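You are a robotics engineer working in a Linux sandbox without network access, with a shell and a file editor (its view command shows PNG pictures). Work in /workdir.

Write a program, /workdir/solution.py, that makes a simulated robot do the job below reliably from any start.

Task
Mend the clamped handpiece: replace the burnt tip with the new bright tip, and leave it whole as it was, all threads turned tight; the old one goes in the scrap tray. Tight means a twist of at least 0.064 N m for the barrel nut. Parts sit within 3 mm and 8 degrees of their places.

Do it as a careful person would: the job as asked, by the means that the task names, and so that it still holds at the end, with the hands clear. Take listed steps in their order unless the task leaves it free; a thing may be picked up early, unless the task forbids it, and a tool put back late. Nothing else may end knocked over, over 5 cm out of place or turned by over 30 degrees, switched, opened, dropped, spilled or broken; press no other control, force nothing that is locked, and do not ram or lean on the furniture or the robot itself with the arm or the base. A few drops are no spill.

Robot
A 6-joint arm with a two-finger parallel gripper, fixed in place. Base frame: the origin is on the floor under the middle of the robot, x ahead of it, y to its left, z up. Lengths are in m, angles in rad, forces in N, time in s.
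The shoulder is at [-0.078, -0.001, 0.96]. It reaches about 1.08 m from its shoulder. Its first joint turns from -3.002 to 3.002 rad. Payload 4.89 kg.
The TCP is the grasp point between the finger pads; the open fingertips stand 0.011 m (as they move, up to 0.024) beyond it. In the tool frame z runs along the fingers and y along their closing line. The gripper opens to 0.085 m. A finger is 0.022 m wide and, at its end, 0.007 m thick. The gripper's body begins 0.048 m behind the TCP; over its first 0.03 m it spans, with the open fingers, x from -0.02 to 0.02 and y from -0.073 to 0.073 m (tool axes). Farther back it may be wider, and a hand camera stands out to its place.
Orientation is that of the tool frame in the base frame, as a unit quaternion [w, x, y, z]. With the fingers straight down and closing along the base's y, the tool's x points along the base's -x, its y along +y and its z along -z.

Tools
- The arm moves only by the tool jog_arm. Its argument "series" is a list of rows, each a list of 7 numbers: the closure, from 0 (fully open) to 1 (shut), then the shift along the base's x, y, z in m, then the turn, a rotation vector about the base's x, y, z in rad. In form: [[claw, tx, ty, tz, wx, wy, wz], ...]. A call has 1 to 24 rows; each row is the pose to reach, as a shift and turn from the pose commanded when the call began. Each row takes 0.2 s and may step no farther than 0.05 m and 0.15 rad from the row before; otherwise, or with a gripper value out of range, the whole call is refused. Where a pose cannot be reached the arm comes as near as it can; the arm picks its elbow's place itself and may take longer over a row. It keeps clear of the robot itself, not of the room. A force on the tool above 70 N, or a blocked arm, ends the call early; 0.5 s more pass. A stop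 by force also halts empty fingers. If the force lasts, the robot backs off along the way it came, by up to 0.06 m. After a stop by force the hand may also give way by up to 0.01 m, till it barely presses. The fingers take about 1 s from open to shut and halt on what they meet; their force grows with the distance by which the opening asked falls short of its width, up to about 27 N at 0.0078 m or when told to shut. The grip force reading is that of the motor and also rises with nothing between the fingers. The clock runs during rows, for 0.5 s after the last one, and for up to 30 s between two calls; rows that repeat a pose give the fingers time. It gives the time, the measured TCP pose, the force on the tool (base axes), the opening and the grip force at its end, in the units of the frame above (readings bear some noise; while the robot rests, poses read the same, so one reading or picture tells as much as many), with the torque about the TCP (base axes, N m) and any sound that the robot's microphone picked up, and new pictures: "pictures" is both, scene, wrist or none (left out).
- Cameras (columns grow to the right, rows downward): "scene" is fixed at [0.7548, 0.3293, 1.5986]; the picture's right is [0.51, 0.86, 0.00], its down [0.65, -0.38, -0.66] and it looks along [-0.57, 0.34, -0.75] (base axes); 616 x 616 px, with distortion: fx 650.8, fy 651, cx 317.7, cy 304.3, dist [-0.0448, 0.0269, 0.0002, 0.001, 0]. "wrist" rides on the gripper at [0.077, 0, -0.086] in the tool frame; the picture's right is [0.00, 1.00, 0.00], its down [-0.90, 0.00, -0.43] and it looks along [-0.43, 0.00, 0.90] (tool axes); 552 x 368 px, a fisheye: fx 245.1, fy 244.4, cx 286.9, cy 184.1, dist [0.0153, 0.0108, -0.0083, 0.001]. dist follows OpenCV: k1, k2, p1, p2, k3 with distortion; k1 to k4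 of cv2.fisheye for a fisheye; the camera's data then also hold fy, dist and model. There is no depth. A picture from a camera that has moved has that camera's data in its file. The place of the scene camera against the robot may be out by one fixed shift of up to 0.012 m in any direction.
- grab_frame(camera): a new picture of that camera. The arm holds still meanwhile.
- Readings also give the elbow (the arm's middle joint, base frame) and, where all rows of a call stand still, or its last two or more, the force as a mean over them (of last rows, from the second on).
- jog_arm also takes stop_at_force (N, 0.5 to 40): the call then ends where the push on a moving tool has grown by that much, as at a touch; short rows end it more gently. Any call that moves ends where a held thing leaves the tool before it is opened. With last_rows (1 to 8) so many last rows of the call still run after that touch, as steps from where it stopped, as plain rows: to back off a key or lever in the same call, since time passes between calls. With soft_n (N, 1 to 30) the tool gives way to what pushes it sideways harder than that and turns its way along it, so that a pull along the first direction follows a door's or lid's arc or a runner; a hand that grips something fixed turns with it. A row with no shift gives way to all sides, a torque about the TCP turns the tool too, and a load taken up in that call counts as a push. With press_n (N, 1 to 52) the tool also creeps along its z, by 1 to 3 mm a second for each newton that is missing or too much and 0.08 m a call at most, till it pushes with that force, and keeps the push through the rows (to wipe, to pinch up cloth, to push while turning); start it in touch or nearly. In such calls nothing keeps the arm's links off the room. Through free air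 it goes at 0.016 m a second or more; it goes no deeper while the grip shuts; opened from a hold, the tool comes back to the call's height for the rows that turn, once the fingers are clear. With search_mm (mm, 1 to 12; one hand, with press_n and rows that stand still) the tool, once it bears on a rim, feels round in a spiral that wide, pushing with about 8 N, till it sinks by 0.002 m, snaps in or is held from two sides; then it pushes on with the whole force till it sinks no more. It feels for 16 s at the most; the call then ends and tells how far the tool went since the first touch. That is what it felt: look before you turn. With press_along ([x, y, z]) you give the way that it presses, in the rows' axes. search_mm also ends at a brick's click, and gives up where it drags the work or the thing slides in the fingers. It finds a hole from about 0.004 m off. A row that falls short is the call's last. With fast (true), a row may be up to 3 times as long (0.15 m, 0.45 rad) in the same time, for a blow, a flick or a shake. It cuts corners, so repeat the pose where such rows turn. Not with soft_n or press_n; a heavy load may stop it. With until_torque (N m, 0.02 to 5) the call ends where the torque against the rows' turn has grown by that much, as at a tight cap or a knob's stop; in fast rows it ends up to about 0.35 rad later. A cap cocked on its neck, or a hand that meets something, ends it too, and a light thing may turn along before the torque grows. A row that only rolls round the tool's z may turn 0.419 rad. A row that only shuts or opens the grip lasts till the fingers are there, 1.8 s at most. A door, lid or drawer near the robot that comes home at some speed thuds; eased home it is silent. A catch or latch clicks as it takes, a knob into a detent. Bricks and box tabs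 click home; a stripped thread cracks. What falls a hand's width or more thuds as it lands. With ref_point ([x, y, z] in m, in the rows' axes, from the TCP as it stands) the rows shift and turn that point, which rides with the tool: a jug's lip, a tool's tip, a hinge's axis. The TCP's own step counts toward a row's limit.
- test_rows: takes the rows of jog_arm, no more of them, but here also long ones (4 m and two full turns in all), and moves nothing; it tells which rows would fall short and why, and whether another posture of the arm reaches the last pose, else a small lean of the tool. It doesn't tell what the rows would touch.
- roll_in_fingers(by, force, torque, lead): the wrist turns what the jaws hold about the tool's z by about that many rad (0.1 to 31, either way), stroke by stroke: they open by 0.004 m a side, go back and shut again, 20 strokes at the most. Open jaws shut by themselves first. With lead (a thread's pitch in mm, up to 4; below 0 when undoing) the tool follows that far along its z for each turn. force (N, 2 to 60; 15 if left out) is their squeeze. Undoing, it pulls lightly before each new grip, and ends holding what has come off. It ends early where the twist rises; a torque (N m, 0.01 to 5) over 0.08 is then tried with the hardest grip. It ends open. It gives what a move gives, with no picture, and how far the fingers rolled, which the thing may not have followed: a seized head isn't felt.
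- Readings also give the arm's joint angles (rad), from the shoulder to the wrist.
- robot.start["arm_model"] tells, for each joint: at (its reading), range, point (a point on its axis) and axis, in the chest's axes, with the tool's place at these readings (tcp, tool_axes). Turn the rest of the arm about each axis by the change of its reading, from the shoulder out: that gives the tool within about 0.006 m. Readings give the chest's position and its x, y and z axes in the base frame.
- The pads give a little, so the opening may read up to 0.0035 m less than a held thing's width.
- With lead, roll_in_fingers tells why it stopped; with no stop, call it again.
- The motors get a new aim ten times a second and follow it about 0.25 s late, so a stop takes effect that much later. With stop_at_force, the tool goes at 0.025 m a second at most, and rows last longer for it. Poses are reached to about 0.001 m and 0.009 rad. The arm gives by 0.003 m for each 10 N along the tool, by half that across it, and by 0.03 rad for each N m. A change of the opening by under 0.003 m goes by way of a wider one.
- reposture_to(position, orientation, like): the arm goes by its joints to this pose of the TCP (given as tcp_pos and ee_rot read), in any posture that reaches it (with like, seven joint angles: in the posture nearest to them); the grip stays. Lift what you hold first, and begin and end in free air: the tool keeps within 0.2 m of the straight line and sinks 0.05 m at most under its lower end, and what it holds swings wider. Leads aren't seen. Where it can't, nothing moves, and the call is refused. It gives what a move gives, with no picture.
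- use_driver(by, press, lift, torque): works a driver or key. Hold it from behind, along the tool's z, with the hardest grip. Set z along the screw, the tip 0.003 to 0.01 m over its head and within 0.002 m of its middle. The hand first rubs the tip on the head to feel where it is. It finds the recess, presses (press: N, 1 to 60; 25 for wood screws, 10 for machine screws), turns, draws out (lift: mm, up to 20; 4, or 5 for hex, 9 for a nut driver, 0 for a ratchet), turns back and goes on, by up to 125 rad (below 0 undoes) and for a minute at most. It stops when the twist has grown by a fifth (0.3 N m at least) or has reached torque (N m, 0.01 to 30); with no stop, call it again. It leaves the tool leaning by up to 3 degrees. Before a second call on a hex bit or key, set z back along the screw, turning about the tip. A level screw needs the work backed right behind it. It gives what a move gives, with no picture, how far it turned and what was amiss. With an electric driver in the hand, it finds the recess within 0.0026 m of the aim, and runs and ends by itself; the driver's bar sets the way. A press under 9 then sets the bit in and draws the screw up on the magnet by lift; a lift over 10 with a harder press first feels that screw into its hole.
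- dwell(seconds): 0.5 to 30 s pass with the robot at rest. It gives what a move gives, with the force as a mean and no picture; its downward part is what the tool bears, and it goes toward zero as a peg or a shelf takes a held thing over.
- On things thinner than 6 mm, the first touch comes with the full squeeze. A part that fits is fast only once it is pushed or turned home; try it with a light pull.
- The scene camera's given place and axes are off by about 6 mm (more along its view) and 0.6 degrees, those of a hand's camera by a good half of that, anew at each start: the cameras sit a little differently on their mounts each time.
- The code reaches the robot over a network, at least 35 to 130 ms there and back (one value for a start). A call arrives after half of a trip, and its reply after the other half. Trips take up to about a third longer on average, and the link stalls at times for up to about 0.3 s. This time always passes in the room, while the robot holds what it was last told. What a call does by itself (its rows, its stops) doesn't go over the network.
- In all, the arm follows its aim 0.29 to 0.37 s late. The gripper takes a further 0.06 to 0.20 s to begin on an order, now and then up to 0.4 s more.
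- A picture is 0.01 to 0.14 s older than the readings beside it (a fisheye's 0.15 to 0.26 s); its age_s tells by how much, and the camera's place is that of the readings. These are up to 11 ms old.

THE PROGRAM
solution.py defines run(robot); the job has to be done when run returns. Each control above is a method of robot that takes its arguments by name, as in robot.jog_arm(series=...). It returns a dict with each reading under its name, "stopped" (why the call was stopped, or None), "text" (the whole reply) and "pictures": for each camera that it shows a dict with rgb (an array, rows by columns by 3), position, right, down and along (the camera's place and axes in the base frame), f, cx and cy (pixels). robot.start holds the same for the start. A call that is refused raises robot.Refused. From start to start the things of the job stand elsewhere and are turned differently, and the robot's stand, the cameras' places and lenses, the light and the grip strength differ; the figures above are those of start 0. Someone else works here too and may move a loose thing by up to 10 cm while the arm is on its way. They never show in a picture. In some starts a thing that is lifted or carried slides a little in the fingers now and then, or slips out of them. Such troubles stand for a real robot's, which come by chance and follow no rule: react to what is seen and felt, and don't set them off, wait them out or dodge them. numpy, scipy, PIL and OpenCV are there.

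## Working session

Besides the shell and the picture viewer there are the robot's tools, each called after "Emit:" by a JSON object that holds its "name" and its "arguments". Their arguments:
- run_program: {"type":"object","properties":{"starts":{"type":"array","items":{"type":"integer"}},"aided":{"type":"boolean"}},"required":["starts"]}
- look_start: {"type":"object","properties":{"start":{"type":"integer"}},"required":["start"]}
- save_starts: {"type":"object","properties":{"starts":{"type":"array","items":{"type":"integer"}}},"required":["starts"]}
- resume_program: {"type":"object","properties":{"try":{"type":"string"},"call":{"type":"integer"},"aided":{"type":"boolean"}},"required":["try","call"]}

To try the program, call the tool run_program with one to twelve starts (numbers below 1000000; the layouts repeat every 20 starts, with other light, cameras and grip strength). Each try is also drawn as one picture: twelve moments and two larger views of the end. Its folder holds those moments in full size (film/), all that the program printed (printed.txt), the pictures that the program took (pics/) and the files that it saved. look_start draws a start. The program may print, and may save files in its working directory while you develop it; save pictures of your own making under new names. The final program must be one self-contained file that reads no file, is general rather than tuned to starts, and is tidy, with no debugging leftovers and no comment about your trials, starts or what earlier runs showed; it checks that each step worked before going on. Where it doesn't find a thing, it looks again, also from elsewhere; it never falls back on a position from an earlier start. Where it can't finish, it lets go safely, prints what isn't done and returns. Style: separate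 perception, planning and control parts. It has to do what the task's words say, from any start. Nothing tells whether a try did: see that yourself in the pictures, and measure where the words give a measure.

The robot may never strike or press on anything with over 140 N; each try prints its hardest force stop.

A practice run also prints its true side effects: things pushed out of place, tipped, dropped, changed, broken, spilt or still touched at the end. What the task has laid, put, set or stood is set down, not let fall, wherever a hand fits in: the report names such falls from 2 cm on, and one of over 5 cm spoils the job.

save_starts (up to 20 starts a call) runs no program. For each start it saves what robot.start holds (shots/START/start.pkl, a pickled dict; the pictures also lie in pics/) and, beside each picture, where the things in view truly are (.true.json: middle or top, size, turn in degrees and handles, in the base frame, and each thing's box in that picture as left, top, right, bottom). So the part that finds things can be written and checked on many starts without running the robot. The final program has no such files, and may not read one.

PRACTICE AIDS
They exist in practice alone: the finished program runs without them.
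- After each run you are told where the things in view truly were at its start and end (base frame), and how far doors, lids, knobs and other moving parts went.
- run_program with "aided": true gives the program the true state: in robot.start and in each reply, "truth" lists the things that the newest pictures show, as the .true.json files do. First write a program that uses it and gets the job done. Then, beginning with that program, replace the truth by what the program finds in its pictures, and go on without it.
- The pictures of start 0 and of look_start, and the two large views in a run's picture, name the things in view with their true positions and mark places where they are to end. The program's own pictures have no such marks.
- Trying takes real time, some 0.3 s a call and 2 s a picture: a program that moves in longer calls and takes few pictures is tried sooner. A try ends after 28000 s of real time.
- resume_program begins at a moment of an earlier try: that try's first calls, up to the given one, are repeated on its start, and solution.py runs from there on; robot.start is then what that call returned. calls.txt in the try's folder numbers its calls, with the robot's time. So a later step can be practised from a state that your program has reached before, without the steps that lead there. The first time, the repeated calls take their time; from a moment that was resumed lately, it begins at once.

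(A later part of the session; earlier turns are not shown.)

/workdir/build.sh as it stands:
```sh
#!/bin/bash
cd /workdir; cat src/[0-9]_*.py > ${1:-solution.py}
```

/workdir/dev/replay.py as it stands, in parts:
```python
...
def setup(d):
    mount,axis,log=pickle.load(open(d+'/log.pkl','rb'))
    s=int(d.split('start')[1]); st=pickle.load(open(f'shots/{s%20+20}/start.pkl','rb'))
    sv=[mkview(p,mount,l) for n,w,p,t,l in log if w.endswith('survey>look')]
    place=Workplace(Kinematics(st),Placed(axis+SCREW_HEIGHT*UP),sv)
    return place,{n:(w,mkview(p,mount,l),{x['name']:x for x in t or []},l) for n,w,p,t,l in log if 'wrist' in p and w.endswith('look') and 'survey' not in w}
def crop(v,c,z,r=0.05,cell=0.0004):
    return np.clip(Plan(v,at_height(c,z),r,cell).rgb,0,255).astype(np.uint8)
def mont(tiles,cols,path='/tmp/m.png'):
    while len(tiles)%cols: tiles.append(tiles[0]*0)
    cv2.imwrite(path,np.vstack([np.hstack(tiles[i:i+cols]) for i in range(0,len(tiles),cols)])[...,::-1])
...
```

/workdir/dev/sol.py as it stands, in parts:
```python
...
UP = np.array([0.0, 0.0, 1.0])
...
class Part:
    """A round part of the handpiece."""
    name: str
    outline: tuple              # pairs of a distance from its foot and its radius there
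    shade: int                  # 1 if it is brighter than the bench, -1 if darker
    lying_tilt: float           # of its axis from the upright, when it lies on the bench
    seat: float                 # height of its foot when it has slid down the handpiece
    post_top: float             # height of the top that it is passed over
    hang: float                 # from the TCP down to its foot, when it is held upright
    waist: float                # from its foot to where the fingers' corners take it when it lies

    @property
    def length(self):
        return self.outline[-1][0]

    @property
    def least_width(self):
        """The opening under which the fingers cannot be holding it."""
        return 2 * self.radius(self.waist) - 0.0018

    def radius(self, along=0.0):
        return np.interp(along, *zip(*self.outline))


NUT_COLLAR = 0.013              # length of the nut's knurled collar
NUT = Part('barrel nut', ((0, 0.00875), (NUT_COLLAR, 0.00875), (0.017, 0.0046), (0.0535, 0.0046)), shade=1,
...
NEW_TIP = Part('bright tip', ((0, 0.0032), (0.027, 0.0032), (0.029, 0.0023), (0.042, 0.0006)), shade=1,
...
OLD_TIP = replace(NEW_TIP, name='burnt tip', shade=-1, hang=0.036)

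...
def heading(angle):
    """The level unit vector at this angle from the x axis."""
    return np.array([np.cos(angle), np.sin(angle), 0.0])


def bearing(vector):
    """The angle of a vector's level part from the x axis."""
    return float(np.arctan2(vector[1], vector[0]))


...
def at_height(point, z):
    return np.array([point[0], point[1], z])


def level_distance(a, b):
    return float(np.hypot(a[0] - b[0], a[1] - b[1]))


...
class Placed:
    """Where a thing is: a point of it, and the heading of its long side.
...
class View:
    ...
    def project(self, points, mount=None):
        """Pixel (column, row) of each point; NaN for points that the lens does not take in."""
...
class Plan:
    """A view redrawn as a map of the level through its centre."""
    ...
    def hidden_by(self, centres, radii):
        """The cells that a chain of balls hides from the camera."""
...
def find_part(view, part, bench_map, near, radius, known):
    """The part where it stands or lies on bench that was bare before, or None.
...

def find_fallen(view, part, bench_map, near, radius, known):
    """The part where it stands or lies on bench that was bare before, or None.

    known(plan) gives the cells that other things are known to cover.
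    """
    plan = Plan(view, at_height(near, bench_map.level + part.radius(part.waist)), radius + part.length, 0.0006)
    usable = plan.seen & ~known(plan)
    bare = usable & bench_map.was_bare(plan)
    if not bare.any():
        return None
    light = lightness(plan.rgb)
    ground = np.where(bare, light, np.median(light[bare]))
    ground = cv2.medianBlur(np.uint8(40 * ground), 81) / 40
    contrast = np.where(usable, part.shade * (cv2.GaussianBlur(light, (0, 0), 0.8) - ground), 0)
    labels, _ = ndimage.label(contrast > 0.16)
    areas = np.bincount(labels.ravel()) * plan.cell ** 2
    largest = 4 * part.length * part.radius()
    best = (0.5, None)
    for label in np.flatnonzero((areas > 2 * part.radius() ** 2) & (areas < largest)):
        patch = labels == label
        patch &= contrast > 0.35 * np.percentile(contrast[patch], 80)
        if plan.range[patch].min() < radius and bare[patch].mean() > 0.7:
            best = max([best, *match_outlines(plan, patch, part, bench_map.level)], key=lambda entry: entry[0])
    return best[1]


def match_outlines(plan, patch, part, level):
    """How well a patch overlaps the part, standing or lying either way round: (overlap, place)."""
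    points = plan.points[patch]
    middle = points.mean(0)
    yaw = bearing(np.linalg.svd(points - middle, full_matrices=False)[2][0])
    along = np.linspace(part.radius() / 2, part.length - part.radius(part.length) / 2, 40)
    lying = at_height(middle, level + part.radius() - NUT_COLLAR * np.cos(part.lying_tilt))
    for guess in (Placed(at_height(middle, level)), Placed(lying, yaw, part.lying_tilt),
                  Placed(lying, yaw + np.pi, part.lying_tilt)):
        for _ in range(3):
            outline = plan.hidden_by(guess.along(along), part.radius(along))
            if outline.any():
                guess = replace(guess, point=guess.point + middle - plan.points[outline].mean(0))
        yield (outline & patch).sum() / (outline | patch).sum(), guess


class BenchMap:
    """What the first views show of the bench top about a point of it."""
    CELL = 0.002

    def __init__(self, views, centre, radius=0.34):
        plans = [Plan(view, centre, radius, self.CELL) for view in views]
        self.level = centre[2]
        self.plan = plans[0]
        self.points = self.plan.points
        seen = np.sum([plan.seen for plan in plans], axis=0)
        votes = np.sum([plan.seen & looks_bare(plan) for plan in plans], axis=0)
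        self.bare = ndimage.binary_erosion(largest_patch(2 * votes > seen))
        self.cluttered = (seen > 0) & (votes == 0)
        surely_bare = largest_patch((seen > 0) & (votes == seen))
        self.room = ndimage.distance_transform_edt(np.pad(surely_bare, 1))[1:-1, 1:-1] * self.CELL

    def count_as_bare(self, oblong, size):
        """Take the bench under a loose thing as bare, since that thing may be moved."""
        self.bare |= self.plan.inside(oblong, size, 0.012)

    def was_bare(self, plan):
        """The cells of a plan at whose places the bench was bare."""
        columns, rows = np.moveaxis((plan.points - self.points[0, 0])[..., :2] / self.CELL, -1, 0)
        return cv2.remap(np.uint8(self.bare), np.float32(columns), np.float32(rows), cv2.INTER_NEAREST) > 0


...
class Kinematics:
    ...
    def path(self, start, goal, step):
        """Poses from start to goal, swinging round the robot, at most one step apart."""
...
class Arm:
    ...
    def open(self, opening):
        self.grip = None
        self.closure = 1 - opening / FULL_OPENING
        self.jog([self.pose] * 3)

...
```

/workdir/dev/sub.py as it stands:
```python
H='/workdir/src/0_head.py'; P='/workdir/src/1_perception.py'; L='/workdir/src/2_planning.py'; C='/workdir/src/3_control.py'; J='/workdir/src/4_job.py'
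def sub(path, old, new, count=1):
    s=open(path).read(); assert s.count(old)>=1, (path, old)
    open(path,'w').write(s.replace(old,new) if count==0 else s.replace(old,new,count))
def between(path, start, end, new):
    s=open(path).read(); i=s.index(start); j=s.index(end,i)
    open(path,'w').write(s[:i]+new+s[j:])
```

View /tmp/m.png

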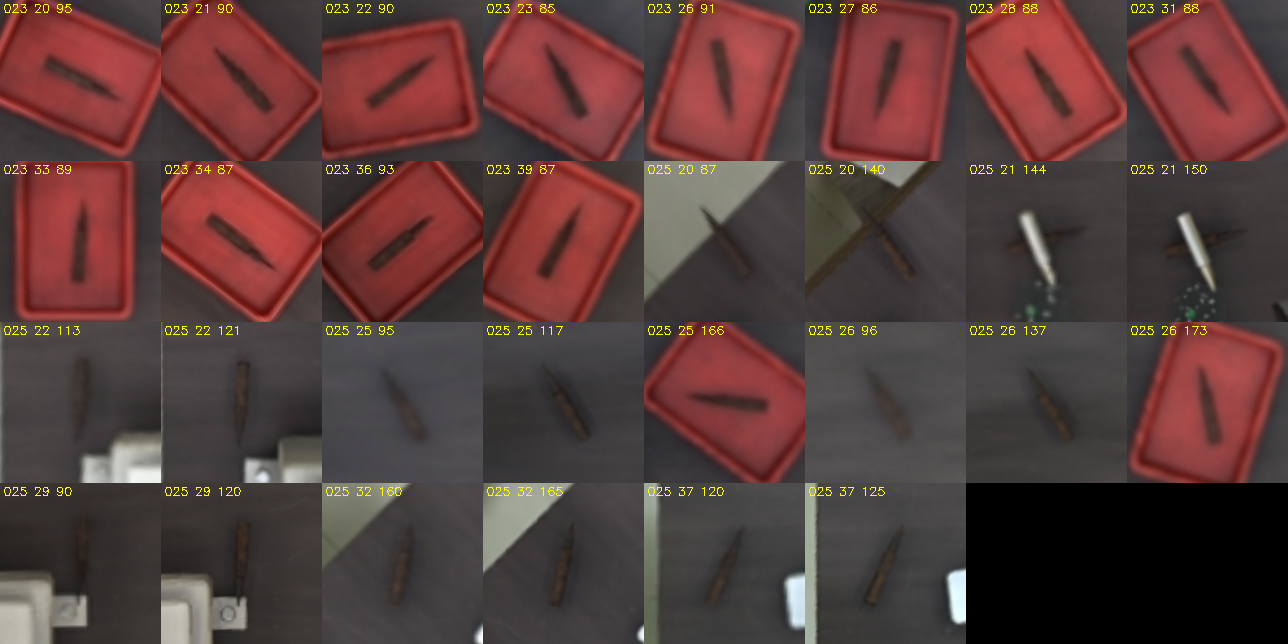

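```bash
cd /workdir && python - <<'EOF'
import sys; sys.path.insert(0,'/workdir/dev')
from sub import *
sub(H,"    shade: int                  # 1 if it is brighter than the bench, -1 if darker\n","    tone: tuple                 # weights of log red, green and blue by which it stands out on the bench\n")
sub(H,"NUT_COLLAR = 0.013 ","BRIGHT, BROWN = (0.33, 0.33, 0.33), (2.0, 0.0, -2.7)\nNUT_COLLAR = 0.013 ")
sub(H,"shade=1,","tone=BRIGHT,",0); sub(H,"shade=-1","tone=BROWN")
between(P,"def find_fallen(","class BenchMap:",'''def find_fallen(view, part, bench_map, near, radius, known):
    """The part, found by its outline, where it stands or lies on bench that was bare; or None."""
    plan = Plan(view, at_height(near, bench_map.level + part.radius(part.waist)), radius + part.length, 0.0006)
    bare = plan.seen & ~known(plan) & bench_map.was_bare(plan)
    if not bare.any():
        return None
    tone = cv2.GaussianBlur(np.log(plan.rgb + 10) @ np.float32(part.tone), (0, 0), 1.0)
    tone -= np.median(tone[bare])
    contrast = tone - (cv2.medianBlur(np.uint8(np.clip(128 + 50 * tone * bare, 0, 255)), 81) - 128.0) / 50
    labels, _ = ndimage.label(bare & (contrast > 0.2))
    areas = np.bincount(labels.ravel()) * plan.cell ** 2
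    best = (0.5, None)
    for label in np.flatnonzero((areas > 3 * part.radius() ** 2) & (areas < 4 * part.length * part.radius())):
        patch = labels == label
        strength = np.percentile(contrast[patch], 80)
        patch &= contrast > 0.4 * strength
        gap = cv2.distanceTransform(np.uint8(~patch), cv2.DIST_L2, 3) * plan.cell
        alone = np.mean(np.abs(contrast[(gap > 0.002) & (gap < 0.005)]) < 0.5 * strength)
        if strength > 0.33 and alone > 0.7 and plan.range[patch].min() < radius:
            matches = match_outlines(plan, patch, bare, part, bench_map.level)
            best = max([best, *matches], key=lambda entry: entry[0])
    return best[1]


def match_outlines(plan, patch, bare, part, level):
    """How well a patch overlaps the part, standing or lying either way round: (overlap, place)."""
    points = plan.points[patch]
    middle = points.mean(0)
    yaw = bearing(np.linalg.svd(points - middle, full_matrices=False)[2][0])
    along = np.linspace(part.radius() / 2, part.length - part.radius(part.length) / 2, 40)
    lying = at_height(middle, level + part.radius() - NUT_COLLAR * np.cos(part.lying_tilt))
    guesses = [Placed(at_height(middle, level))]
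    guesses += [Placed(lying + part.length / 3 * heading(way), way, part.lying_tilt) for way in (yaw, yaw + np.pi)]
    for guess in guesses:
        for _ in range(4):
            whole = plan.hidden_by(guess.along(along), part.radius(along))
            outline = whole & bare
            if outline.any():
                guess = replace(guess, point=guess.point + middle - plan.points[outline].mean(0))
        yield (outline & patch).sum() / ((outline | patch).sum() + 0.3 * (whole & ~bare).sum()), guess


''')
EOF
./build.sh dev/sol.py; cat > dev/t_fall3.py <<'EOF'
import sys; sys.path.insert(0,'dev')
from replay import *
import sol
from multiprocessing import Pool
rec=[]
_mo=sol.match_outlines
def mo(*a):
    r=list(_mo(*a)); rec.extend(r); return r
sol.match_outlines=mo
def work(d):
    place,L=setup(d); out=[]; last={}
    for n,(w,v,T,l) in L.items():
        if 'lay_in_tray>look' in w: continue
        last.update(T)
        near=at_height(v.position,place.bench)
        for part in (NUT,NEW_TIP,OLD_TIP):
            place.loose={q:Placed(np.array(last[q.name]['centre'])-q.length/2*UP) for q in (NUT,NEW_TIP,OLD_TIP) if q.name in last and last[q.name]['centre'][2]<0.8 and last[q.name]['tilt']<10}
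            t=T.get(part.name); on=bool(t and t['foot_top_z'][0]<0.763 and t['centre'][2]>0.7)
            if l['gripper_width']<0.0185 and abs(l['gripper_width']-0.014)>0.001: continue
            if part is NUT and on and t['tilt']<10 and n%3: continue
            if not on and n%2: continue
            rec.clear()
            f=find_part(v,part,place.map,near,0.25,partial(place.covered,part))
            sc=max([r[0] for r in rec],default=0)
            if on:
                c=np.array(t['centre']); vis=v.project(c)[1]<v.blind_row-12; dist=level_distance(c,near)
                if f is None: kind='MISS' if vis and dist<0.15 else 'hid'; e=None
                else:
                    e=(f.along(part.length/2)-c)*1000; kind='ok' if np.linalg.norm(e)<3.5 and (f.tilt==0)==(t['tilt']<10) else 'BAD' if np.linalg.norm(e)<30 else 'FALSE'
                out.append((kind,d,n,part.name,t['tilt'],round(dist,2),round(sc,2),e,c if kind!='FALSE' else f.point,f and f.tilt))
            elif f is not None: out.append(('FALSE',d,n,part.name,None,0,round(sc,2),None,f.point,f.tilt))
            else: out.append(('neg',d,n,part.name,None,0,round(sc,2),None,None,None))
    tiles=[label(crop(L[o[2]][1],o[8],0.763,0.04,0.0005),f'{o[0][0]} {d[6:8]} {d[-2:]} {o[2]} {o[3][:3]} {o[6]}') for o in out if o[0] in('MISS','BAD','FALSE')]
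    return out,tiles
if __name__=='__main__':
    with Pool(2) as p: R=p.map(work,sys.argv[1:])
    out=[o for r in R for o in r[0]]; tiles=[t for r in R for t in r[1]]
    pickle.dump(out,open('/tmp/fall.pkl','wb'))
    for name in ('barrel nut','bright tip','burnt tip'):
        for lying in (0,1):
            O=[o for o in out if o[3]==name and o[4] is not None and (o[4]>10)==lying]
            ok=[o for o in O if o[0]=='ok']
            print(name,'lying' if lying else 'standing',{k:sum(o[0]==k for o in O) for k in ('ok','MISS','BAD','FALSE','hid')}, ok and (np.percentile([o[6] for o in ok],[0,10,50])*100, np.percentile([np.linalg.norm(o[7]) for o in ok],[50,90,100])))
        O=[o for o in out if o[3]==name and o[4] is None]; print('   absent',len(O),'false',sum(o[0]=='FALSE' for o in O),np.sort([o[6] for o in O])[-8:]*100)
    if tiles: mont(tiles[:64],8)
    print(len(tiles))
EOF
time python dev/t_fall3.py runs/022_* runs/025_*
```

```text
barrel nut standing {'ok': 79, 'MISS': 4, 'BAD': 0, 'FALSE': 2, 'hid': 42} (array([0., 0., 0.]), array([0.9, 1.5, 2. ]))
barrel nut lying {'ok': 30, 'MISS': 0, 'BAD': 0, 'FALSE': 0, 'hid': 3} (array([60. , 61.9, 65. ]), array([1.7, 2.6, 3.2]))
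   absent 0 false 0 []
bright tip standing {'ok': 6, 'MISS': 6, 'BAD': 0, 'FALSE': 3, 'hid': 1} (array([54. , 54. , 70.5]), array([1. , 2.5, 2.6]))
bright tip lying {'ok': 86, 'MISS': 1, 'BAD': 5, 'FALSE': 0, 'hid': 7} (array([63., 78., 87.]), array([1. , 1.9, 3.2]))
   absent 137 false 18 [61. 62. 62. 64. 66. 73. 74. 77.]
burnt tip standing {'ok': 74, 'MISS': 3, 'BAD': 2, 'FALSE': 5, 'hid': 12} (array([64. , 76.3, 84.5]), array([0.8, 1.4, 1.9]))
burnt tip lying {'ok': 139, 'MISS': 8, 'BAD': 12, 'FALSE': 1, 'hid': 49} (array([53., 65., 75.]), array([1.8, 2.7, 3.3]))
   absent 47 false 5 [44. 45. 47. 53. 54. 63. 64. 69.]
75
real	5m39.068s
user	8m16.717s
sys	1m31.983s
```

View /tmp/m.png

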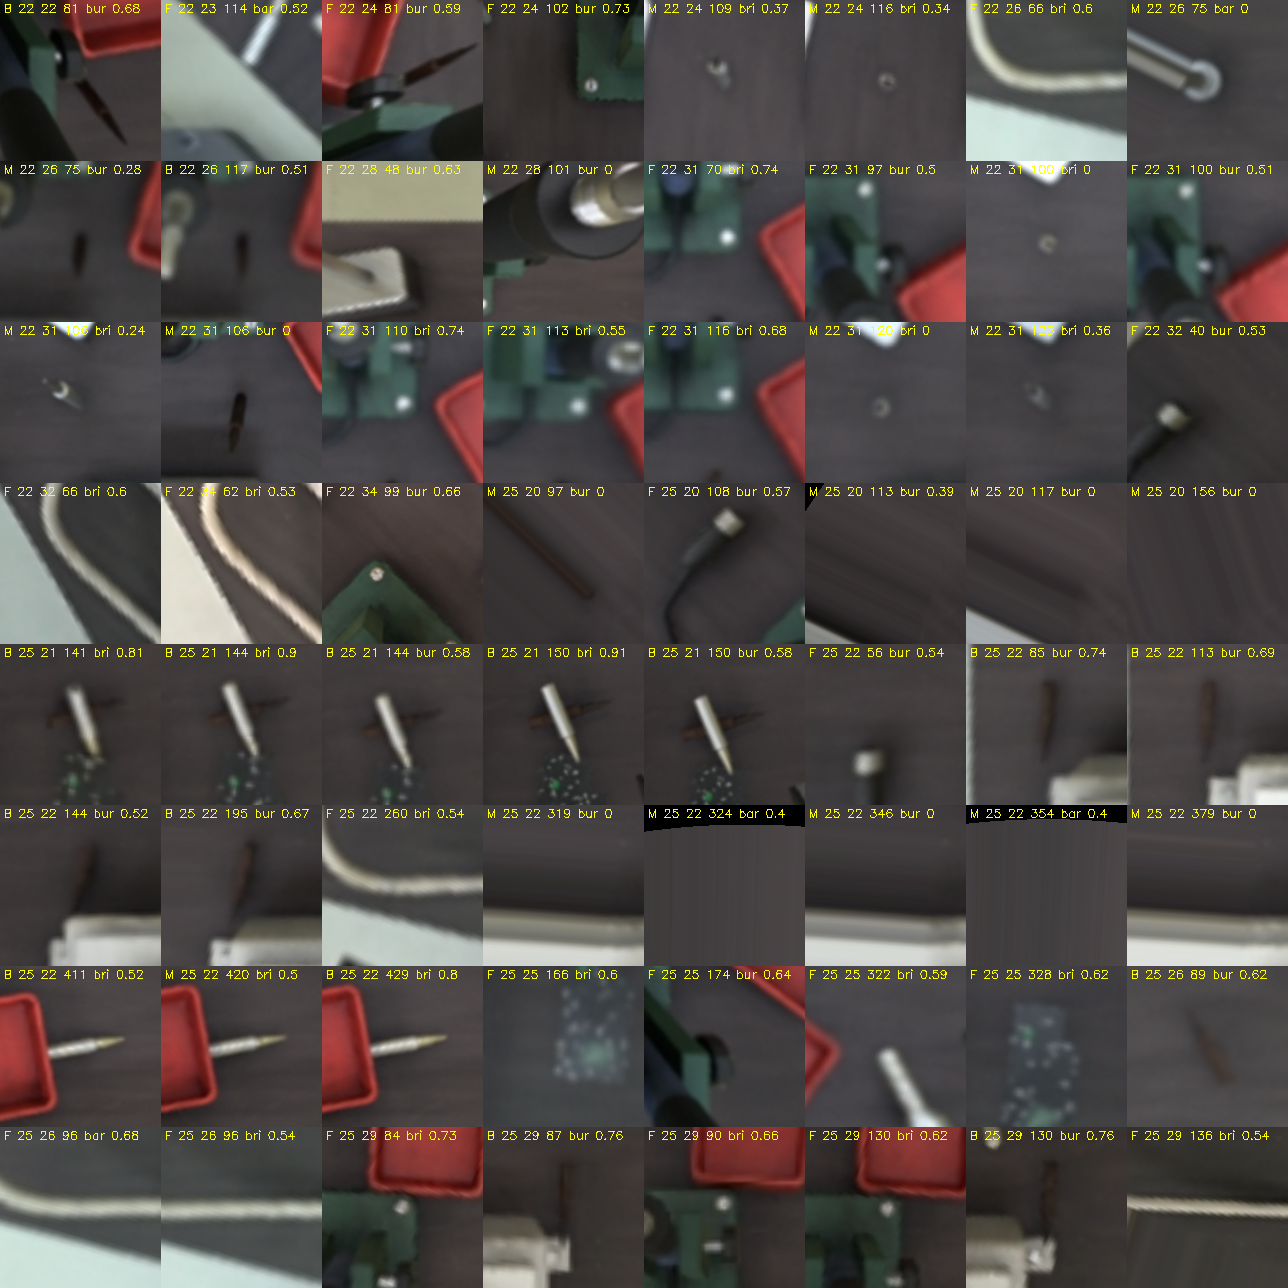

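```bash
cd /workdir && wc -l src/* && cat src/0_head.py src/1_perception.py | head -c 29000
```

```text
  106 src/0_head.py
  466 src/1_perception.py
  363 src/2_planning.py
  132 src/3_control.py
  393 src/4_job.py
   56 src/debug.py
 1516 total
"""Change the tip of a clamped soldering handpiece.

The barrel nut is unscrewed and stood on the bench, the burnt tip is laid in the scrap tray,
the bright tip is pushed on the heater, and the nut is screwed back and tightened. A part that
slips out of the fingers is looked for and taken up again.

Parts of this file: the dimensions of the things, perception (pictures to places), planning
(places to poses), control (poses to motions), and the job that ties them together.
Lengths are in m, angles in rad, forces in N. Places are in the robot's base frame.
"""
from contextlib import contextmanager
from dataclasses import dataclass, field, replace
from functools import partial
from itertools import product

import cv2
import numpy as np
from scipy import ndimage
from scipy.optimize import least_squares, minimize
from scipy.spatial.transform import Rotation

# ------------------------------------------------------------------------------------------
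# Dimensions. Heights are counted from the bench top, whose own height is measured.
# ------------------------------------------------------------------------------------------
USUAL_BENCH_HEIGHT = 0.75       # only aims the first look
SCREW_SPACING = 0.050           # the clamp's four screws form a square about the handpiece
SCREW_HEIGHT = 0.0107
CLAMP_RADIUS = 0.040
CLAMP_HEIGHT = 0.075
HANDLE_RADIUS = 0.013
HANDPIECE_TOP = 0.192
THREAD_PITCH_MM = 0.75
THREAD_LENGTH = 0.0045

RACK_SIZE = (0.076, 0.026)
RACK_HEIGHT = 0.009
PEG_OFFSET = 0.022              # from the rack's middle to either peg

TRAY_SIZE = (0.080, 0.056)
TRAY_HEIGHT = 0.017
TRAY_FLOOR = 0.004

UP = np.array([0.0, 0.0, 1.0])


@dataclass(frozen=True)
class Part:
    """A round part of the handpiece."""
    name: str
    outline: tuple              # pairs of a distance from its foot and its radius there
    tone: tuple                 # weights of log red, green and blue by which it stands out on the bench
    lying_tilt: float           # of its axis from the upright, when it lies on the bench
    seat: float                 # height of its foot when it has slid down the handpiece
    post_top: float             # height of the top that it is passed over
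    hang: float                 # from the TCP down to its foot, when it is held upright
    waist: float                # from its foot to where the fingers' corners take it when it lies

    @property
    def length(self):
        return self.outline[-1][0]

    @property
    def least_width(self):
        """The opening under which the fingers cannot be holding it."""
        return 2 * self.radius(self.waist) - 0.0018

    def radius(self, along=0.0):
        return np.interp(along, *zip(*self.outline))


BRIGHT, BROWN = (0.33, 0.33, 0.33), (2.0, 0.0, -2.7)
NUT_COLLAR = 0.013              # length of the nut's knurled collar
NUT = Part('barrel nut', ((0, 0.00875), (NUT_COLLAR, 0.00875), (0.017, 0.0046), (0.0535, 0.0046)), tone=BRIGHT,
           lying_tilt=1.675, seat=0.1305, post_top=HANDPIECE_TOP, hang=0.027, waist=0.044)
NEW_TIP = Part('bright tip', ((0, 0.0032), (0.027, 0.0032), (0.029, 0.0023), (0.042, 0.0006)), tone=BRIGHT,
               lying_tilt=np.pi / 2, seat=0.150, post_top=0.175, hang=0.0305, waist=0.022)
OLD_TIP = replace(NEW_TIP, name='burnt tip', tone=BROWN, hang=0.036)


class Unfinished(Exception):
    """The job cannot be carried on."""


def heading(angle):
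    """The level unit vector at this angle from the x axis."""
    return np.array([np.cos(angle), np.sin(angle), 0.0])


def bearing(vector):
    """The angle of a vector's level part from the x axis."""
    return float(np.arctan2(vector[1], vector[0]))


def wrapped(angle, period=2 * np.pi):
    """The angle's equivalent that is nearest to zero."""
    return (angle + period / 2) % period - period / 2


def at_height(point, z):
    return np.array([point[0], point[1], z])


def level_distance(a, b):
    return float(np.hypot(a[0] - b[0], a[1] - b[1]))


# ------------------------------------------------------------------------------------------
# Perception
# ------------------------------------------------------------------------------------------
@dataclass
class Placed:
    """Where a thing is: a point of it, and the heading of its long side.

    Of a round part, the point is the middle of its foot, and its top is tipped by tilt away
    from that heading.
    """
    point: np.ndarray
    yaw: float = 0.0
    tilt: float = 0.0

    def along(self, distance):
        """The point of a round part's axis at a distance from its foot."""
        axis = np.cos(self.tilt) * UP - np.sin(self.tilt) * heading(self.yaw)
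        return self.point + np.multiply.outer(distance, axis)

    def agrees_with(self, other):
        """Whether two sightings of a round part have both of its ends at about the same places."""
        ends = np.array([0.0, 0.04])
        return np.linalg.norm(self.along(ends) - other.along(ends), axis=1).max() < 0.007


class View:
    """A picture, with its camera's pose and lens.

    mount corrects the camera's pose: a shift and a rotation vector, in the camera's axes.
    blind_row is the first row of the picture in which the robot's own fingers may show.
    """

    def __init__(self, picture, mount=np.zeros(6), blind_row=np.inf):
        self.picture = picture
        self.blind_row = blind_row
        self.rgb = np.asarray(picture['rgb'], np.float32)
        given = np.column_stack([picture['right'], picture['down'], picture['along']])
        given = Rotation.from_matrix(given)
        self.position = np.asarray(picture['position'], float) + given.apply(mount[:3])
        self.axes = (given * Rotation.from_rotvec(mount[3:])).as_matrix()

    def remounted(self, mount):
        return View(self.picture, mount, self.blind_row)

    def project(self, points, mount=None):
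        """Pixel (column, row) of each point; NaN for points that the lens does not take in."""
        local = (np.asarray(points, float) - self.position) @ self.axes
        if mount is not None:
            local = (local - mount[:3]) @ Rotation.from_rotvec(mount[3:]).as_matrix()
        x, y, z = np.moveaxis(local, -1, 0)
        lens = self.picture
        k = lens['dist']
        off_axis = np.arctan2(np.hypot(x, y), z)
        if lens['model'] == 'fisheye':
            t = off_axis ** 2
            gain = off_axis * (1 + t * (k[0] + t * (k[1] + t * (k[2] + t * k[3]))))
            gain = np.where(off_axis < 1.05, gain / np.maximum(np.hypot(x, y), 1e-9), np.nan)
            u, v = x * gain, y * gain
        else:
            depth = np.where(off_axis < 0.8, z, np.nan)
            a, b = x / depth, y / depth
            t = a * a + b * b
            gain = 1 + t * (k[0] + t * (k[1] + t * k[4]))
            u = a * gain + 2 * k[2] * a * b + k[3] * (t + 2 * a * a)
            v = b * gain + 2 * k[3] * a * b + k[2] * (t + 2 * b * b)
        return np.stack([lens['f'] * u + lens['cx'], lens['fy'] * v + lens['cy']], -1)

    def colours(self, points):
        """The colour seen at each point of a 2-D array of points, and whether it is in view."""
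        pixels = np.nan_to_num(self.project(points), nan=-10.0).astype(np.float32)
        columns, rows = pixels[..., 0], pixels[..., 1]
        height, width = self.rgb.shape[:2]
        seen = (columns > 1) & (columns < width - 2) & (rows > 1)
        seen &= rows < min(height - 2, self.blind_row)
        rgb = cv2.remap(self.rgb, columns, rows, cv2.INTER_LINEAR, borderMode=cv2.BORDER_REPLICATE)
        return rgb, seen

    def on_level(self, point, z):
        """Where the line of sight through a point meets the level z."""
        ray = point - self.position
        return self.position + ray * (z - self.position[2]) / ray[2]


class Plan:
    """A view redrawn as a map of the level through its centre."""

    def __init__(self, view, centre, radius, cell):
        self.view = view
        self.cell = cell
        steps = np.arange(-round(radius / cell), round(radius / cell) + 1) * cell
        x, y = np.meshgrid(centre[0] + steps, centre[1] + steps)
        self.points = np.stack([x, y, np.full_like(x, centre[2])], -1)
        self.rgb, self.seen = view.colours(self.points)
        self.range = np.hypot(x - centre[0], y - centre[1])

    def filled(self, image):
        """The image, with its median in the places that are out of view."""
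        usual = np.median(image[self.seen]) if self.seen.any() else 0.0
        return np.where(self.seen, image, usual).astype(np.float32)

    def best(self, score):
        """The highest score, and the point that has it."""
        index = np.unravel_index(np.argmax(score), score.shape)
        return float(score[index]), self.points[index]

    def hidden_by(self, centres, radii):
        """The cells that a chain of balls hides from the camera."""
        eye, corner = self.view.position, self.points[0, 0]
        mask = np.zeros(self.seen.shape, np.uint8)
        for centre, radius in zip(centres, radii):
            gain = (eye[2] - corner[2]) / max(eye[2] - centre[2], 0.01)
            x, y, _ = np.rint(16 * (eye + gain * (centre - eye) - corner) / self.cell)
            cv2.circle(mask, (int(x), int(y)), round(16 * gain * radius / self.cell), 1, -1, shift=4)
        return mask > 0

    def inside(self, oblong, size, margin):
        """The cells within an oblong that is widened by a margin."""
        offsets = self.points - oblong.point
        return ((np.abs(offsets @ heading(oblong.yaw)) < size[0] / 2 + margin)
                & (np.abs(offsets @ heading(oblong.yaw + np.pi / 2)) < size[1] / 2 + margin))


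def lightness(rgb):
    return np.log(rgb.mean(-1) + 10)


def greenness(rgb):
    red, green, blue = np.moveaxis(rgb, -1, 0)
    return np.minimum(green - red, 3 * (green - blue) + 8) / (green + 15)


def redness(rgb):
    red, green, blue = np.moveaxis(rgb, -1, 0)
    return np.clip((red - np.maximum(green, blue)) / 100, 0, 1)


def ring_mean(image, cell, inner, outer):
    """For each cell of a map, the mean over the ring between two radii about it."""
    steps = np.arange(-np.ceil(outer / cell), np.ceil(outer / cell) + 1) * cell
    distance = np.hypot(*np.meshgrid(steps, steps))
    ring = ((distance >= inner) & (distance < outer)).astype(np.float32)
    return cv2.filter2D(image.astype(np.float32), -1, ring / ring.sum())


def clamp_candidates(view, centre, radius):
    """Places of the dark green patches that are about the clamp's size, likeliest first."""
    plan = Plan(view, centre, radius, 0.003)
    smooth = cv2.GaussianBlur(plan.rgb, (0, 0), 0.8)
    green = plan.seen & (greenness(smooth) > 0.15) & (smooth[..., 1] < 130)
    score = ring_mean(green, plan.cell, 0, 0.04) - 2 * ring_mean(green, plan.cell, 0.06, 0.09)
    beside_tray = ring_mean(plan.seen & (redness(smooth) > 0.5), plan.cell, 0, 0.25) > 0.008
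    score = np.where(score > 0.1, score + beside_tray, 0)
    found = []
    while len(found) < 4:
        value, point = plan.best(score)
        if value <= 0:
            break
        found.append(point)
        score[np.linalg.norm(plan.points - point, axis=-1) < 0.1] = 0
    return found


def screw_points(clamp, spacing=SCREW_SPACING):
    corners = clamp.yaw + np.pi / 4 + np.arange(4) * np.pi / 2
    return np.array([clamp.point + heading(a) * spacing / np.sqrt(2) for a in corners])


def find_screws(view, near, radius, size_doubt):
    """The clamp's square of bright screws on green, placed at the depth that its size tells."""
    plan = Plan(view, near, radius + 0.06, 0.001)
    light = plan.filled(lightness(plan.rgb))
    spots = cv2.GaussianBlur(light, (0, 0), 1.3) - cv2.GaussianBlur(light, (0, 0), 4.0)
    spots *= np.clip(2 * ring_mean(greenness(plan.rgb) > 0.1, plan.cell, 0.004, 0.007), 0, 1)
    middle = (slice(60, -60), slice(60, -60))
    best = (0.0, None, None)
    for spacing in SCREW_SPACING * (1 + np.arange(-size_doubt, size_doubt + 0.001, 0.025)):
        for yaw in np.radians(np.arange(0, 90, 2)):
            offsets = np.rint(screw_points(Placed(np.zeros(3), yaw), spacing) / plan.cell).astype(int)
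            corners = np.sort([np.roll(spots, (-dy, -dx), (0, 1))[middle] for dx, dy, _ in offsets], axis=0)
            score = corners[1] + 0.5 * corners[0] + 0.25 * (corners[2] + corners[3])
            index = np.unravel_index(np.argmax(score), score.shape)
            if score[index] > best[0] and corners[1][index] > 0.06:
                best = (score[index], Placed(plan.points[middle][index], yaw), spacing)
    _, square, spacing = best
    if square is None:
        return None
    marks = {n: spot_pixel(view, point) for n, point in enumerate(screw_points(square, spacing))}
    marks = {n: pixel for n, pixel in marks.items() if pixel is not None}
    if len(marks) < 3:
        return None

    def misses(x):
        pixels = view.project(screw_points(Placed(x[:3], x[3])))
        return np.concatenate([pixels[n] - pixel for n, pixel in marks.items()])

    fit = least_squares(misses, [*square.point, square.yaw], x_scale=[0.001, 0.001, 0.005, 0.02])
    return Placed(fit.x[:3], fit.x[3]) if np.abs(fit.fun).max() < 1.0 else None


def spot_pixel(view, point):
    """The exact pixel of a small bright spot at about this point, or None."""
    plan = Plan(view, point, 0.009, 0.0003)
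    grey = plan.rgb.mean(-1)
    if not plan.seen.all():
        return None
    _, middle = plan.best(np.where(plan.range < 0.004, cv2.GaussianBlur(grey, (0, 0), 4), 0))
    for _ in range(4):
        distance = np.linalg.norm(plan.points - middle, axis=-1)
        around, brightest = np.percentile(grey[(distance > 0.0042) & (distance < 0.0055)], [70, 95])
        peak = grey[distance < 0.002].max()
        if peak < 1.35 * around or peak < 1.2 * brightest:
            return None
        weight = np.clip((grey - around) / (peak - around) - 0.2, 0, 0.4) * (distance < 0.0042)
        middle = np.tensordot(weight, plan.points, 2) / weight.sum()
    return view.project(middle)


def calibrate(views, clamp):
    """Fit the hand camera's mount and the clamp's place to the screws seen in several views.

    The views carry no correction. Returns the mount, the clamp and the number of views that agree.
    """
    sightings = []
    for view in views:
        seen = find_screws(view, clamp.point, 0.02, 0.05)
        if seen is None:
            continue
        seen.yaw = clamp.yaw + wrapped(seen.yaw - clamp.yaw, np.pi / 2)
        marks = {n: spot_pixel(view, point) for n, point in enumerate(screw_points(seen))}
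        sightings.append((view, {n: pixel for n, pixel in marks.items() if pixel is not None}))
    doubt = np.array([0.004] * 3 + [0.007] * 3)

    def view_misses(x):
        screws = screw_points(Placed(x[6:9], x[9]))
        return [(view.project(screws[list(marks)], x[:6]) - list(marks.values())).ravel()
                for view, marks in sightings]

    fit = least_squares(lambda x: np.concatenate([*view_misses(x), 0.2 * x[:6] / doubt]),
                        [0] * 6 + [*clamp.point, clamp.yaw], loss='soft_l1', f_scale=0.3, x_scale=0.001)
    agreeing = sum(np.sqrt(np.mean(miss ** 2)) < 0.6 for miss in view_misses(fit.x))
    return fit.x[:6], Placed(fit.x[6:9], fit.x[9]), agreeing


def find_oblong(view, near, radius, size, feature, contrast):
    """A level oblong of this size that stands out by the feature on all of its sides, or None."""
    plan = Plan(view, near, radius + size[0] / 2 + 0.012, 0.002)
    image = plan.filled(feature(plan.rgb))
    middle = image.shape[0] // 2
    length, width = size
    best = (contrast, None)
    for degrees in range(0, 180, 5):
        turned = cv2.warpAffine(image, cv2.getRotationMatrix2D((middle, middle), degrees, 1), image.shape)

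        def patch(along, across, extent):
            cells = [2 * int(e / plan.cell / 2) + 1 for e in extent]
            return np.roll(cv2.blur(turned, cells), (-round(across / plan.cell), -round(along / plan.cell)), (0, 1))

        inner = np.min([patch(k * length / 3, 0, (length / 3 - 0.004, width - 0.005)) for k in (-1, 0, 1)], axis=0)
        outer = np.sort([patch(k * (length / 2 + 0.004), 0, (0.006, width)) for k in (-1, 1)]
                        + [patch(0, k * (width / 2 + 0.005), (length, 0.006)) for k in (-1, 1)], axis=0)
        value, point = plan.best(np.where(plan.range <= radius, inner - 0.7 * outer[3] - 0.3 * outer[2], 0))
        if value > best[0]:
            yaw = np.radians(degrees)
            best = (value, Placed(near + Rotation.from_rotvec(yaw * UP).apply(point - near), yaw))
    return best[1] and fit_outline(view, best[1], size, feature, contrast)


def fit_outline(view, guess, size, feature, contrast):
    """Shift and turn an oblong till its edges lie on the picture's; None unless three sides do."""
    share = np.linspace(-0.4, 0.4, 24)
    edge = np.concatenate([np.column_stack([np.full(24, s / 2), share]) for s in (1, -1)]
                          + [np.column_stack([share, np.full(24, s / 2)]) for s in (1, -1)]) * size
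    outward = np.repeat([[1, 0], [-1, 0], [0, 1], [0, -1]], 24, axis=0)
    depths = np.linspace(-0.003, 0.003, 12)
    local = edge + depths[:, None, None] * outward
    weights = -np.sin(depths / 0.0035 * np.pi)
    weights /= weights[weights > 0].sum()

    def placed(x):
        return Placed(guess.point + [x[0] * 0.001, x[1] * 0.001, 0], guess.yaw + x[2] * 0.03)

    def steps(x):
        oblong = placed(x)
        axes = np.array([heading(oblong.yaw), heading(oblong.yaw + np.pi / 2)])
        rgb, seen = view.colours(oblong.point + local @ axes)
        return weights @ feature(rgb), seen.all(0)

    usable = steps(np.zeros(3))[1]
    fit = minimize(lambda x: -(steps(x)[0] * usable).sum(), np.zeros(3), method='Nelder-Mead',
                   options={'initial_simplex': np.vstack([np.zeros(3), np.eye(3)]), 'xatol': 0.02, 'fatol': 1})
    sharp = (steps(fit.x)[0] > contrast / 2) & usable
    return placed(fit.x) if np.sum(sharp.reshape(4, -1).mean(1) > 0.4) >= 3 else None


def find_tray(view, bench, near, radius):
    return find_oblong(view, at_height(near, bench + TRAY_HEIGHT), radius, TRAY_SIZE, redness, 0.3)


def follow_tray(view, tray):
    """The tray measured anew close to where it was, or None if it is no longer there."""
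    return fit_outline(view, tray, TRAY_SIZE, redness, 0.3)


def find_rack(view, bench, near, radius):
    return find_oblong(view, at_height(near, bench + RACK_HEIGHT), radius, RACK_SIZE, lightness, 0.4)


def follow_rack(view, rack):
    """The rack measured anew close to where it was, or None if it is no longer there."""
    return fit_outline(view, rack, RACK_SIZE, lightness, 0.4)


def peg_feet(rack):
    return [rack.point + end * PEG_OFFSET * heading(rack.yaw) for end in (1, -1)]


def peg_shade(view, foot):
    """How much of the bright plate the thing on a peg darkens, as a width."""
    across = heading(bearing(foot - view.position) + np.pi / 2)
    offsets = np.linspace(-0.008, 0.008, 33)
    points = foot + np.linspace(0.002, 0.009, 6)[:, None, None] * UP + offsets[:, None] * across
    profile = view.colours(points)[0].mean((0, 2))
    plate = np.median(profile[np.abs(offsets) > 0.0055])
    return float(np.clip(1 - profile / plate, 0, 1).mean() * np.ptp(offsets))


def find_loaded_rack(view, bench, near, radius):
    """The rack if a tip stands on it, headed toward that tip's peg; else None."""
    rack = find_rack(view, bench, near, radius)
    if rack is None:
        return None
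    front, back = (peg_shade(view, foot) for foot in peg_feet(rack))
    if max(front, back) < 0.0018 or abs(front - back) < 0.0007:
        return None
    return Placed(rack.point, rack.yaw + (np.pi if back > front else 0))


def tray_holds_tip(view, tray):
    """Whether the tray shows a patch that is darker than its floor but, unlike a shadow, less red."""
    plan = Plan(view, tray.point, TRAY_SIZE[0], 0.0005)
    inside = plan.inside(tray, TRAY_SIZE, -0.003) & plan.seen
    red, green, _ = np.moveaxis(plan.rgb + 10, -1, 0)
    dark = red < 0.72 * np.median(red[inside])
    dull = green / red > np.median((green / red)[inside]) + 0.04
    return largest_patch(inside & dark & dull).sum() * plan.cell ** 2 > np.pi * OLD_TIP.radius() ** 2


def find_part(view, part, bench_map, near, radius, known):
    """The part where it stands or lies on bench that was bare before, or None.

    known(plan) gives the cells that other things are known to cover.
    """
    standing = find_standing_nut(view, bench_map, near, radius) if part is NUT else None
    return standing or find_fallen(view, part, bench_map, near, radius, known)


def find_standing_nut(view, bench_map, near, radius):
    """The nut where it stands upright on the bench, found by its two bright rings; or None."""
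    def ring_contrast(centre, reach, cell, inner, outer):
        plan = Plan(view, centre, reach + 0.015, cell)
        light = plan.filled(lightness(plan.rgb))
        ring = ring_mean(light, cell, inner, outer)
        rest = [ring_mean(light, cell, 0, inner - 0.001), ring_mean(light, cell, outer + 0.0008, outer + 0.0025)]
        return plan, np.where((plan.range <= reach) & bench_map.was_bare(plan), ring - np.maximum(*rest), 0)

    def score(foot, reach, cell):
        plan, top = ring_contrast(foot + NUT.length * UP, reach, cell, 0.0026, NUT.radius(NUT.length))
        _, collar = ring_contrast(foot + NUT_COLLAR * UP, reach, cell, 0.0055, NUT.radius())
        value, point = plan.best(np.minimum(top + collar, 4 * np.minimum(top, collar)))
        return value, at_height(point, bench_map.level)

    value, foot = score(at_height(near, bench_map.level), radius, 0.0008)
    value, foot = score(foot, 0.002, 0.0002) if value > 0 else (0, None)
    return Placed(foot) if value > 0.45 else None


def find_fallen(view, part, bench_map, near, radius, known):
    """The part, found by its outline, where it stands or lies on bench that was bare; or None."""
    plan = Plan(view, at_height(near, bench_map.level + part.radius(part.waist)), radius + part.length, 0.0006)
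    bare = plan.seen & ~known(plan) & bench_map.was_bare(plan)
    if not bare.any():
        return None
    tone = cv2.GaussianBlur(np.log(plan.rgb + 10) @ np.float32(part.tone), (0, 0), 1.0)
    tone -= np.median(tone[bare])
    contrast = tone - (cv2.medianBlur(np.uint8(np.clip(128 + 50 * tone * bare, 0, 255)), 81) - 128.0) / 50
    labels, _ = ndimage.label(bare & (contrast > 0.2))
    areas = np.bincount(labels.ravel()) * plan.cell ** 2
    best = (0.5, None)
    for label in np.flatnonzero((areas > 3 * part.radius() ** 2) & (areas < 4 * part.length * part.radius())):
        patch = labels == label
        strength = np.percentile(contrast[patch], 80)
        patch &= contrast > 0.4 * strength
        gap = cv2.distanceTransform(np.uint8(~patch), cv2.DIST_L2, 3) * plan.cell
        alone = np.mean(np.abs(contrast[(gap > 0.002) & (gap < 0.005)]) < 0.5 * strength)
        if strength > 0.33 and alone > 0.7 and plan.range[patch].min() < radius:
            matches = match_outlines(plan, patch, bare, part, bench_map.level)
            best = max([best, *matches], key=lambda entry: entry[0])
    return best[1]


def match_outlines(plan, patch, bare, part, level):
    """How well a patch overlaps the part, standing or lying either way round: (overlap, place)."""
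    points = plan.points[patch]
    middle = points.mean(0)
    yaw = bearing(np.linalg.svd(points - middle, full_matrices=False)[2][0])
    along = np.linspace(part.radius() / 2, part.length - part.radius(part.length) / 2, 40)
    lying = at_height(middle, level + part.radius() - NUT_COLLAR * np.cos(part.lying_tilt))
    guesses = [Placed(at_height(middle, level))]
    guesses += [Placed(lying + part.length / 3 * heading(way), way, part.lying_tilt) for way in (yaw, yaw + np.pi)]
    for guess in guesses:
        for _ in range(4):
            whole = plan.hidden_by(guess.along(along), part.radius(along))
            outline = whole & bare
            if outline.any():
                guess = replace(guess, point=guess.point + middle - plan.points[outline].mean(0))
        yield (outline & patch).sum() / ((outline | patch).sum() + 0.3 * (whole & ~bare).sum()), guess


class BenchMap:
    """What the first views show of the bench top about a point of it."""
    CELL = 0.002

    def __init__(self, views, centre, radius=0.34):
        plans = [Plan(view, centre, radius, self.CELL) for view in views]
        self.level = centre[2]
        self.plan = plans[0]
        self.points = self.plan.points
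        seen = np.sum([plan.seen for plan in plans], axis=0)
        votes = np.sum([plan.seen & looks_bare(plan) for plan in plans], axis=0)
        self.bare = ndimage.binary_erosion(largest_patch(2 * votes > seen))
        self.cluttered = (seen > 0) & (votes == 0)
        surely_bare = largest_patch((seen > 0) & (votes == seen))
        self.room = ndimage.distance_transform_edt(np.pad(surely_bare, 1))[1:-1, 1:-1] * self.CELL

    def count_as_bare(self, oblong, size):
        """Take the bench under a loose thing as bare, since that thing may be moved."""
        self.bare |= self.plan.inside(oblong, size, 0.012)

    def was_bare(self, plan):
        """The cells of a plan at whose places the bench was bare."""
        columns, rows = np.moveaxis((plan.points - self.points[0, 0])[..., :2] / self.CELL, -1, 0)
        return cv2.remap(np.uint8(self.bare), np.float32(columns), np.float32(rows), cv2.INTER_NEAREST) > 0


def is_bare(view, point, radius):
    """Whether nothing lies on the bench within a radius of a point."""
    plan = Plan(view, point, 0.12, 0.001)
    return np.mean((looks_bare(plan) & plan.seen)[plan.range < radius]) > 0.99


def largest_patch(mask):
    labels, count = ndimage.label(mask)
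    return labels == 1 + np.argmax(np.bincount(labels.ravel())[1:]) if count else mask


def looks_bare(plan):
    """Where a map shows the colour that prevails near its centre, which is the bench's."""
    logs = np.log(cv2.GaussianBlur(plan.rgb, (0, 0), 0.7) + 10)
    sample = logs[plan.seen & (plan.range < 0.16)]
    if len(sample) == 0:
        return np.zeros_like(plan.seen)
    offset = logs - np.median(sample, axis=0)
    light = offset.mean(-1)
    return (np.abs(light) < 0.3) & (np.abs(offset - light[..., None]).max(-1) < 0.07)
```

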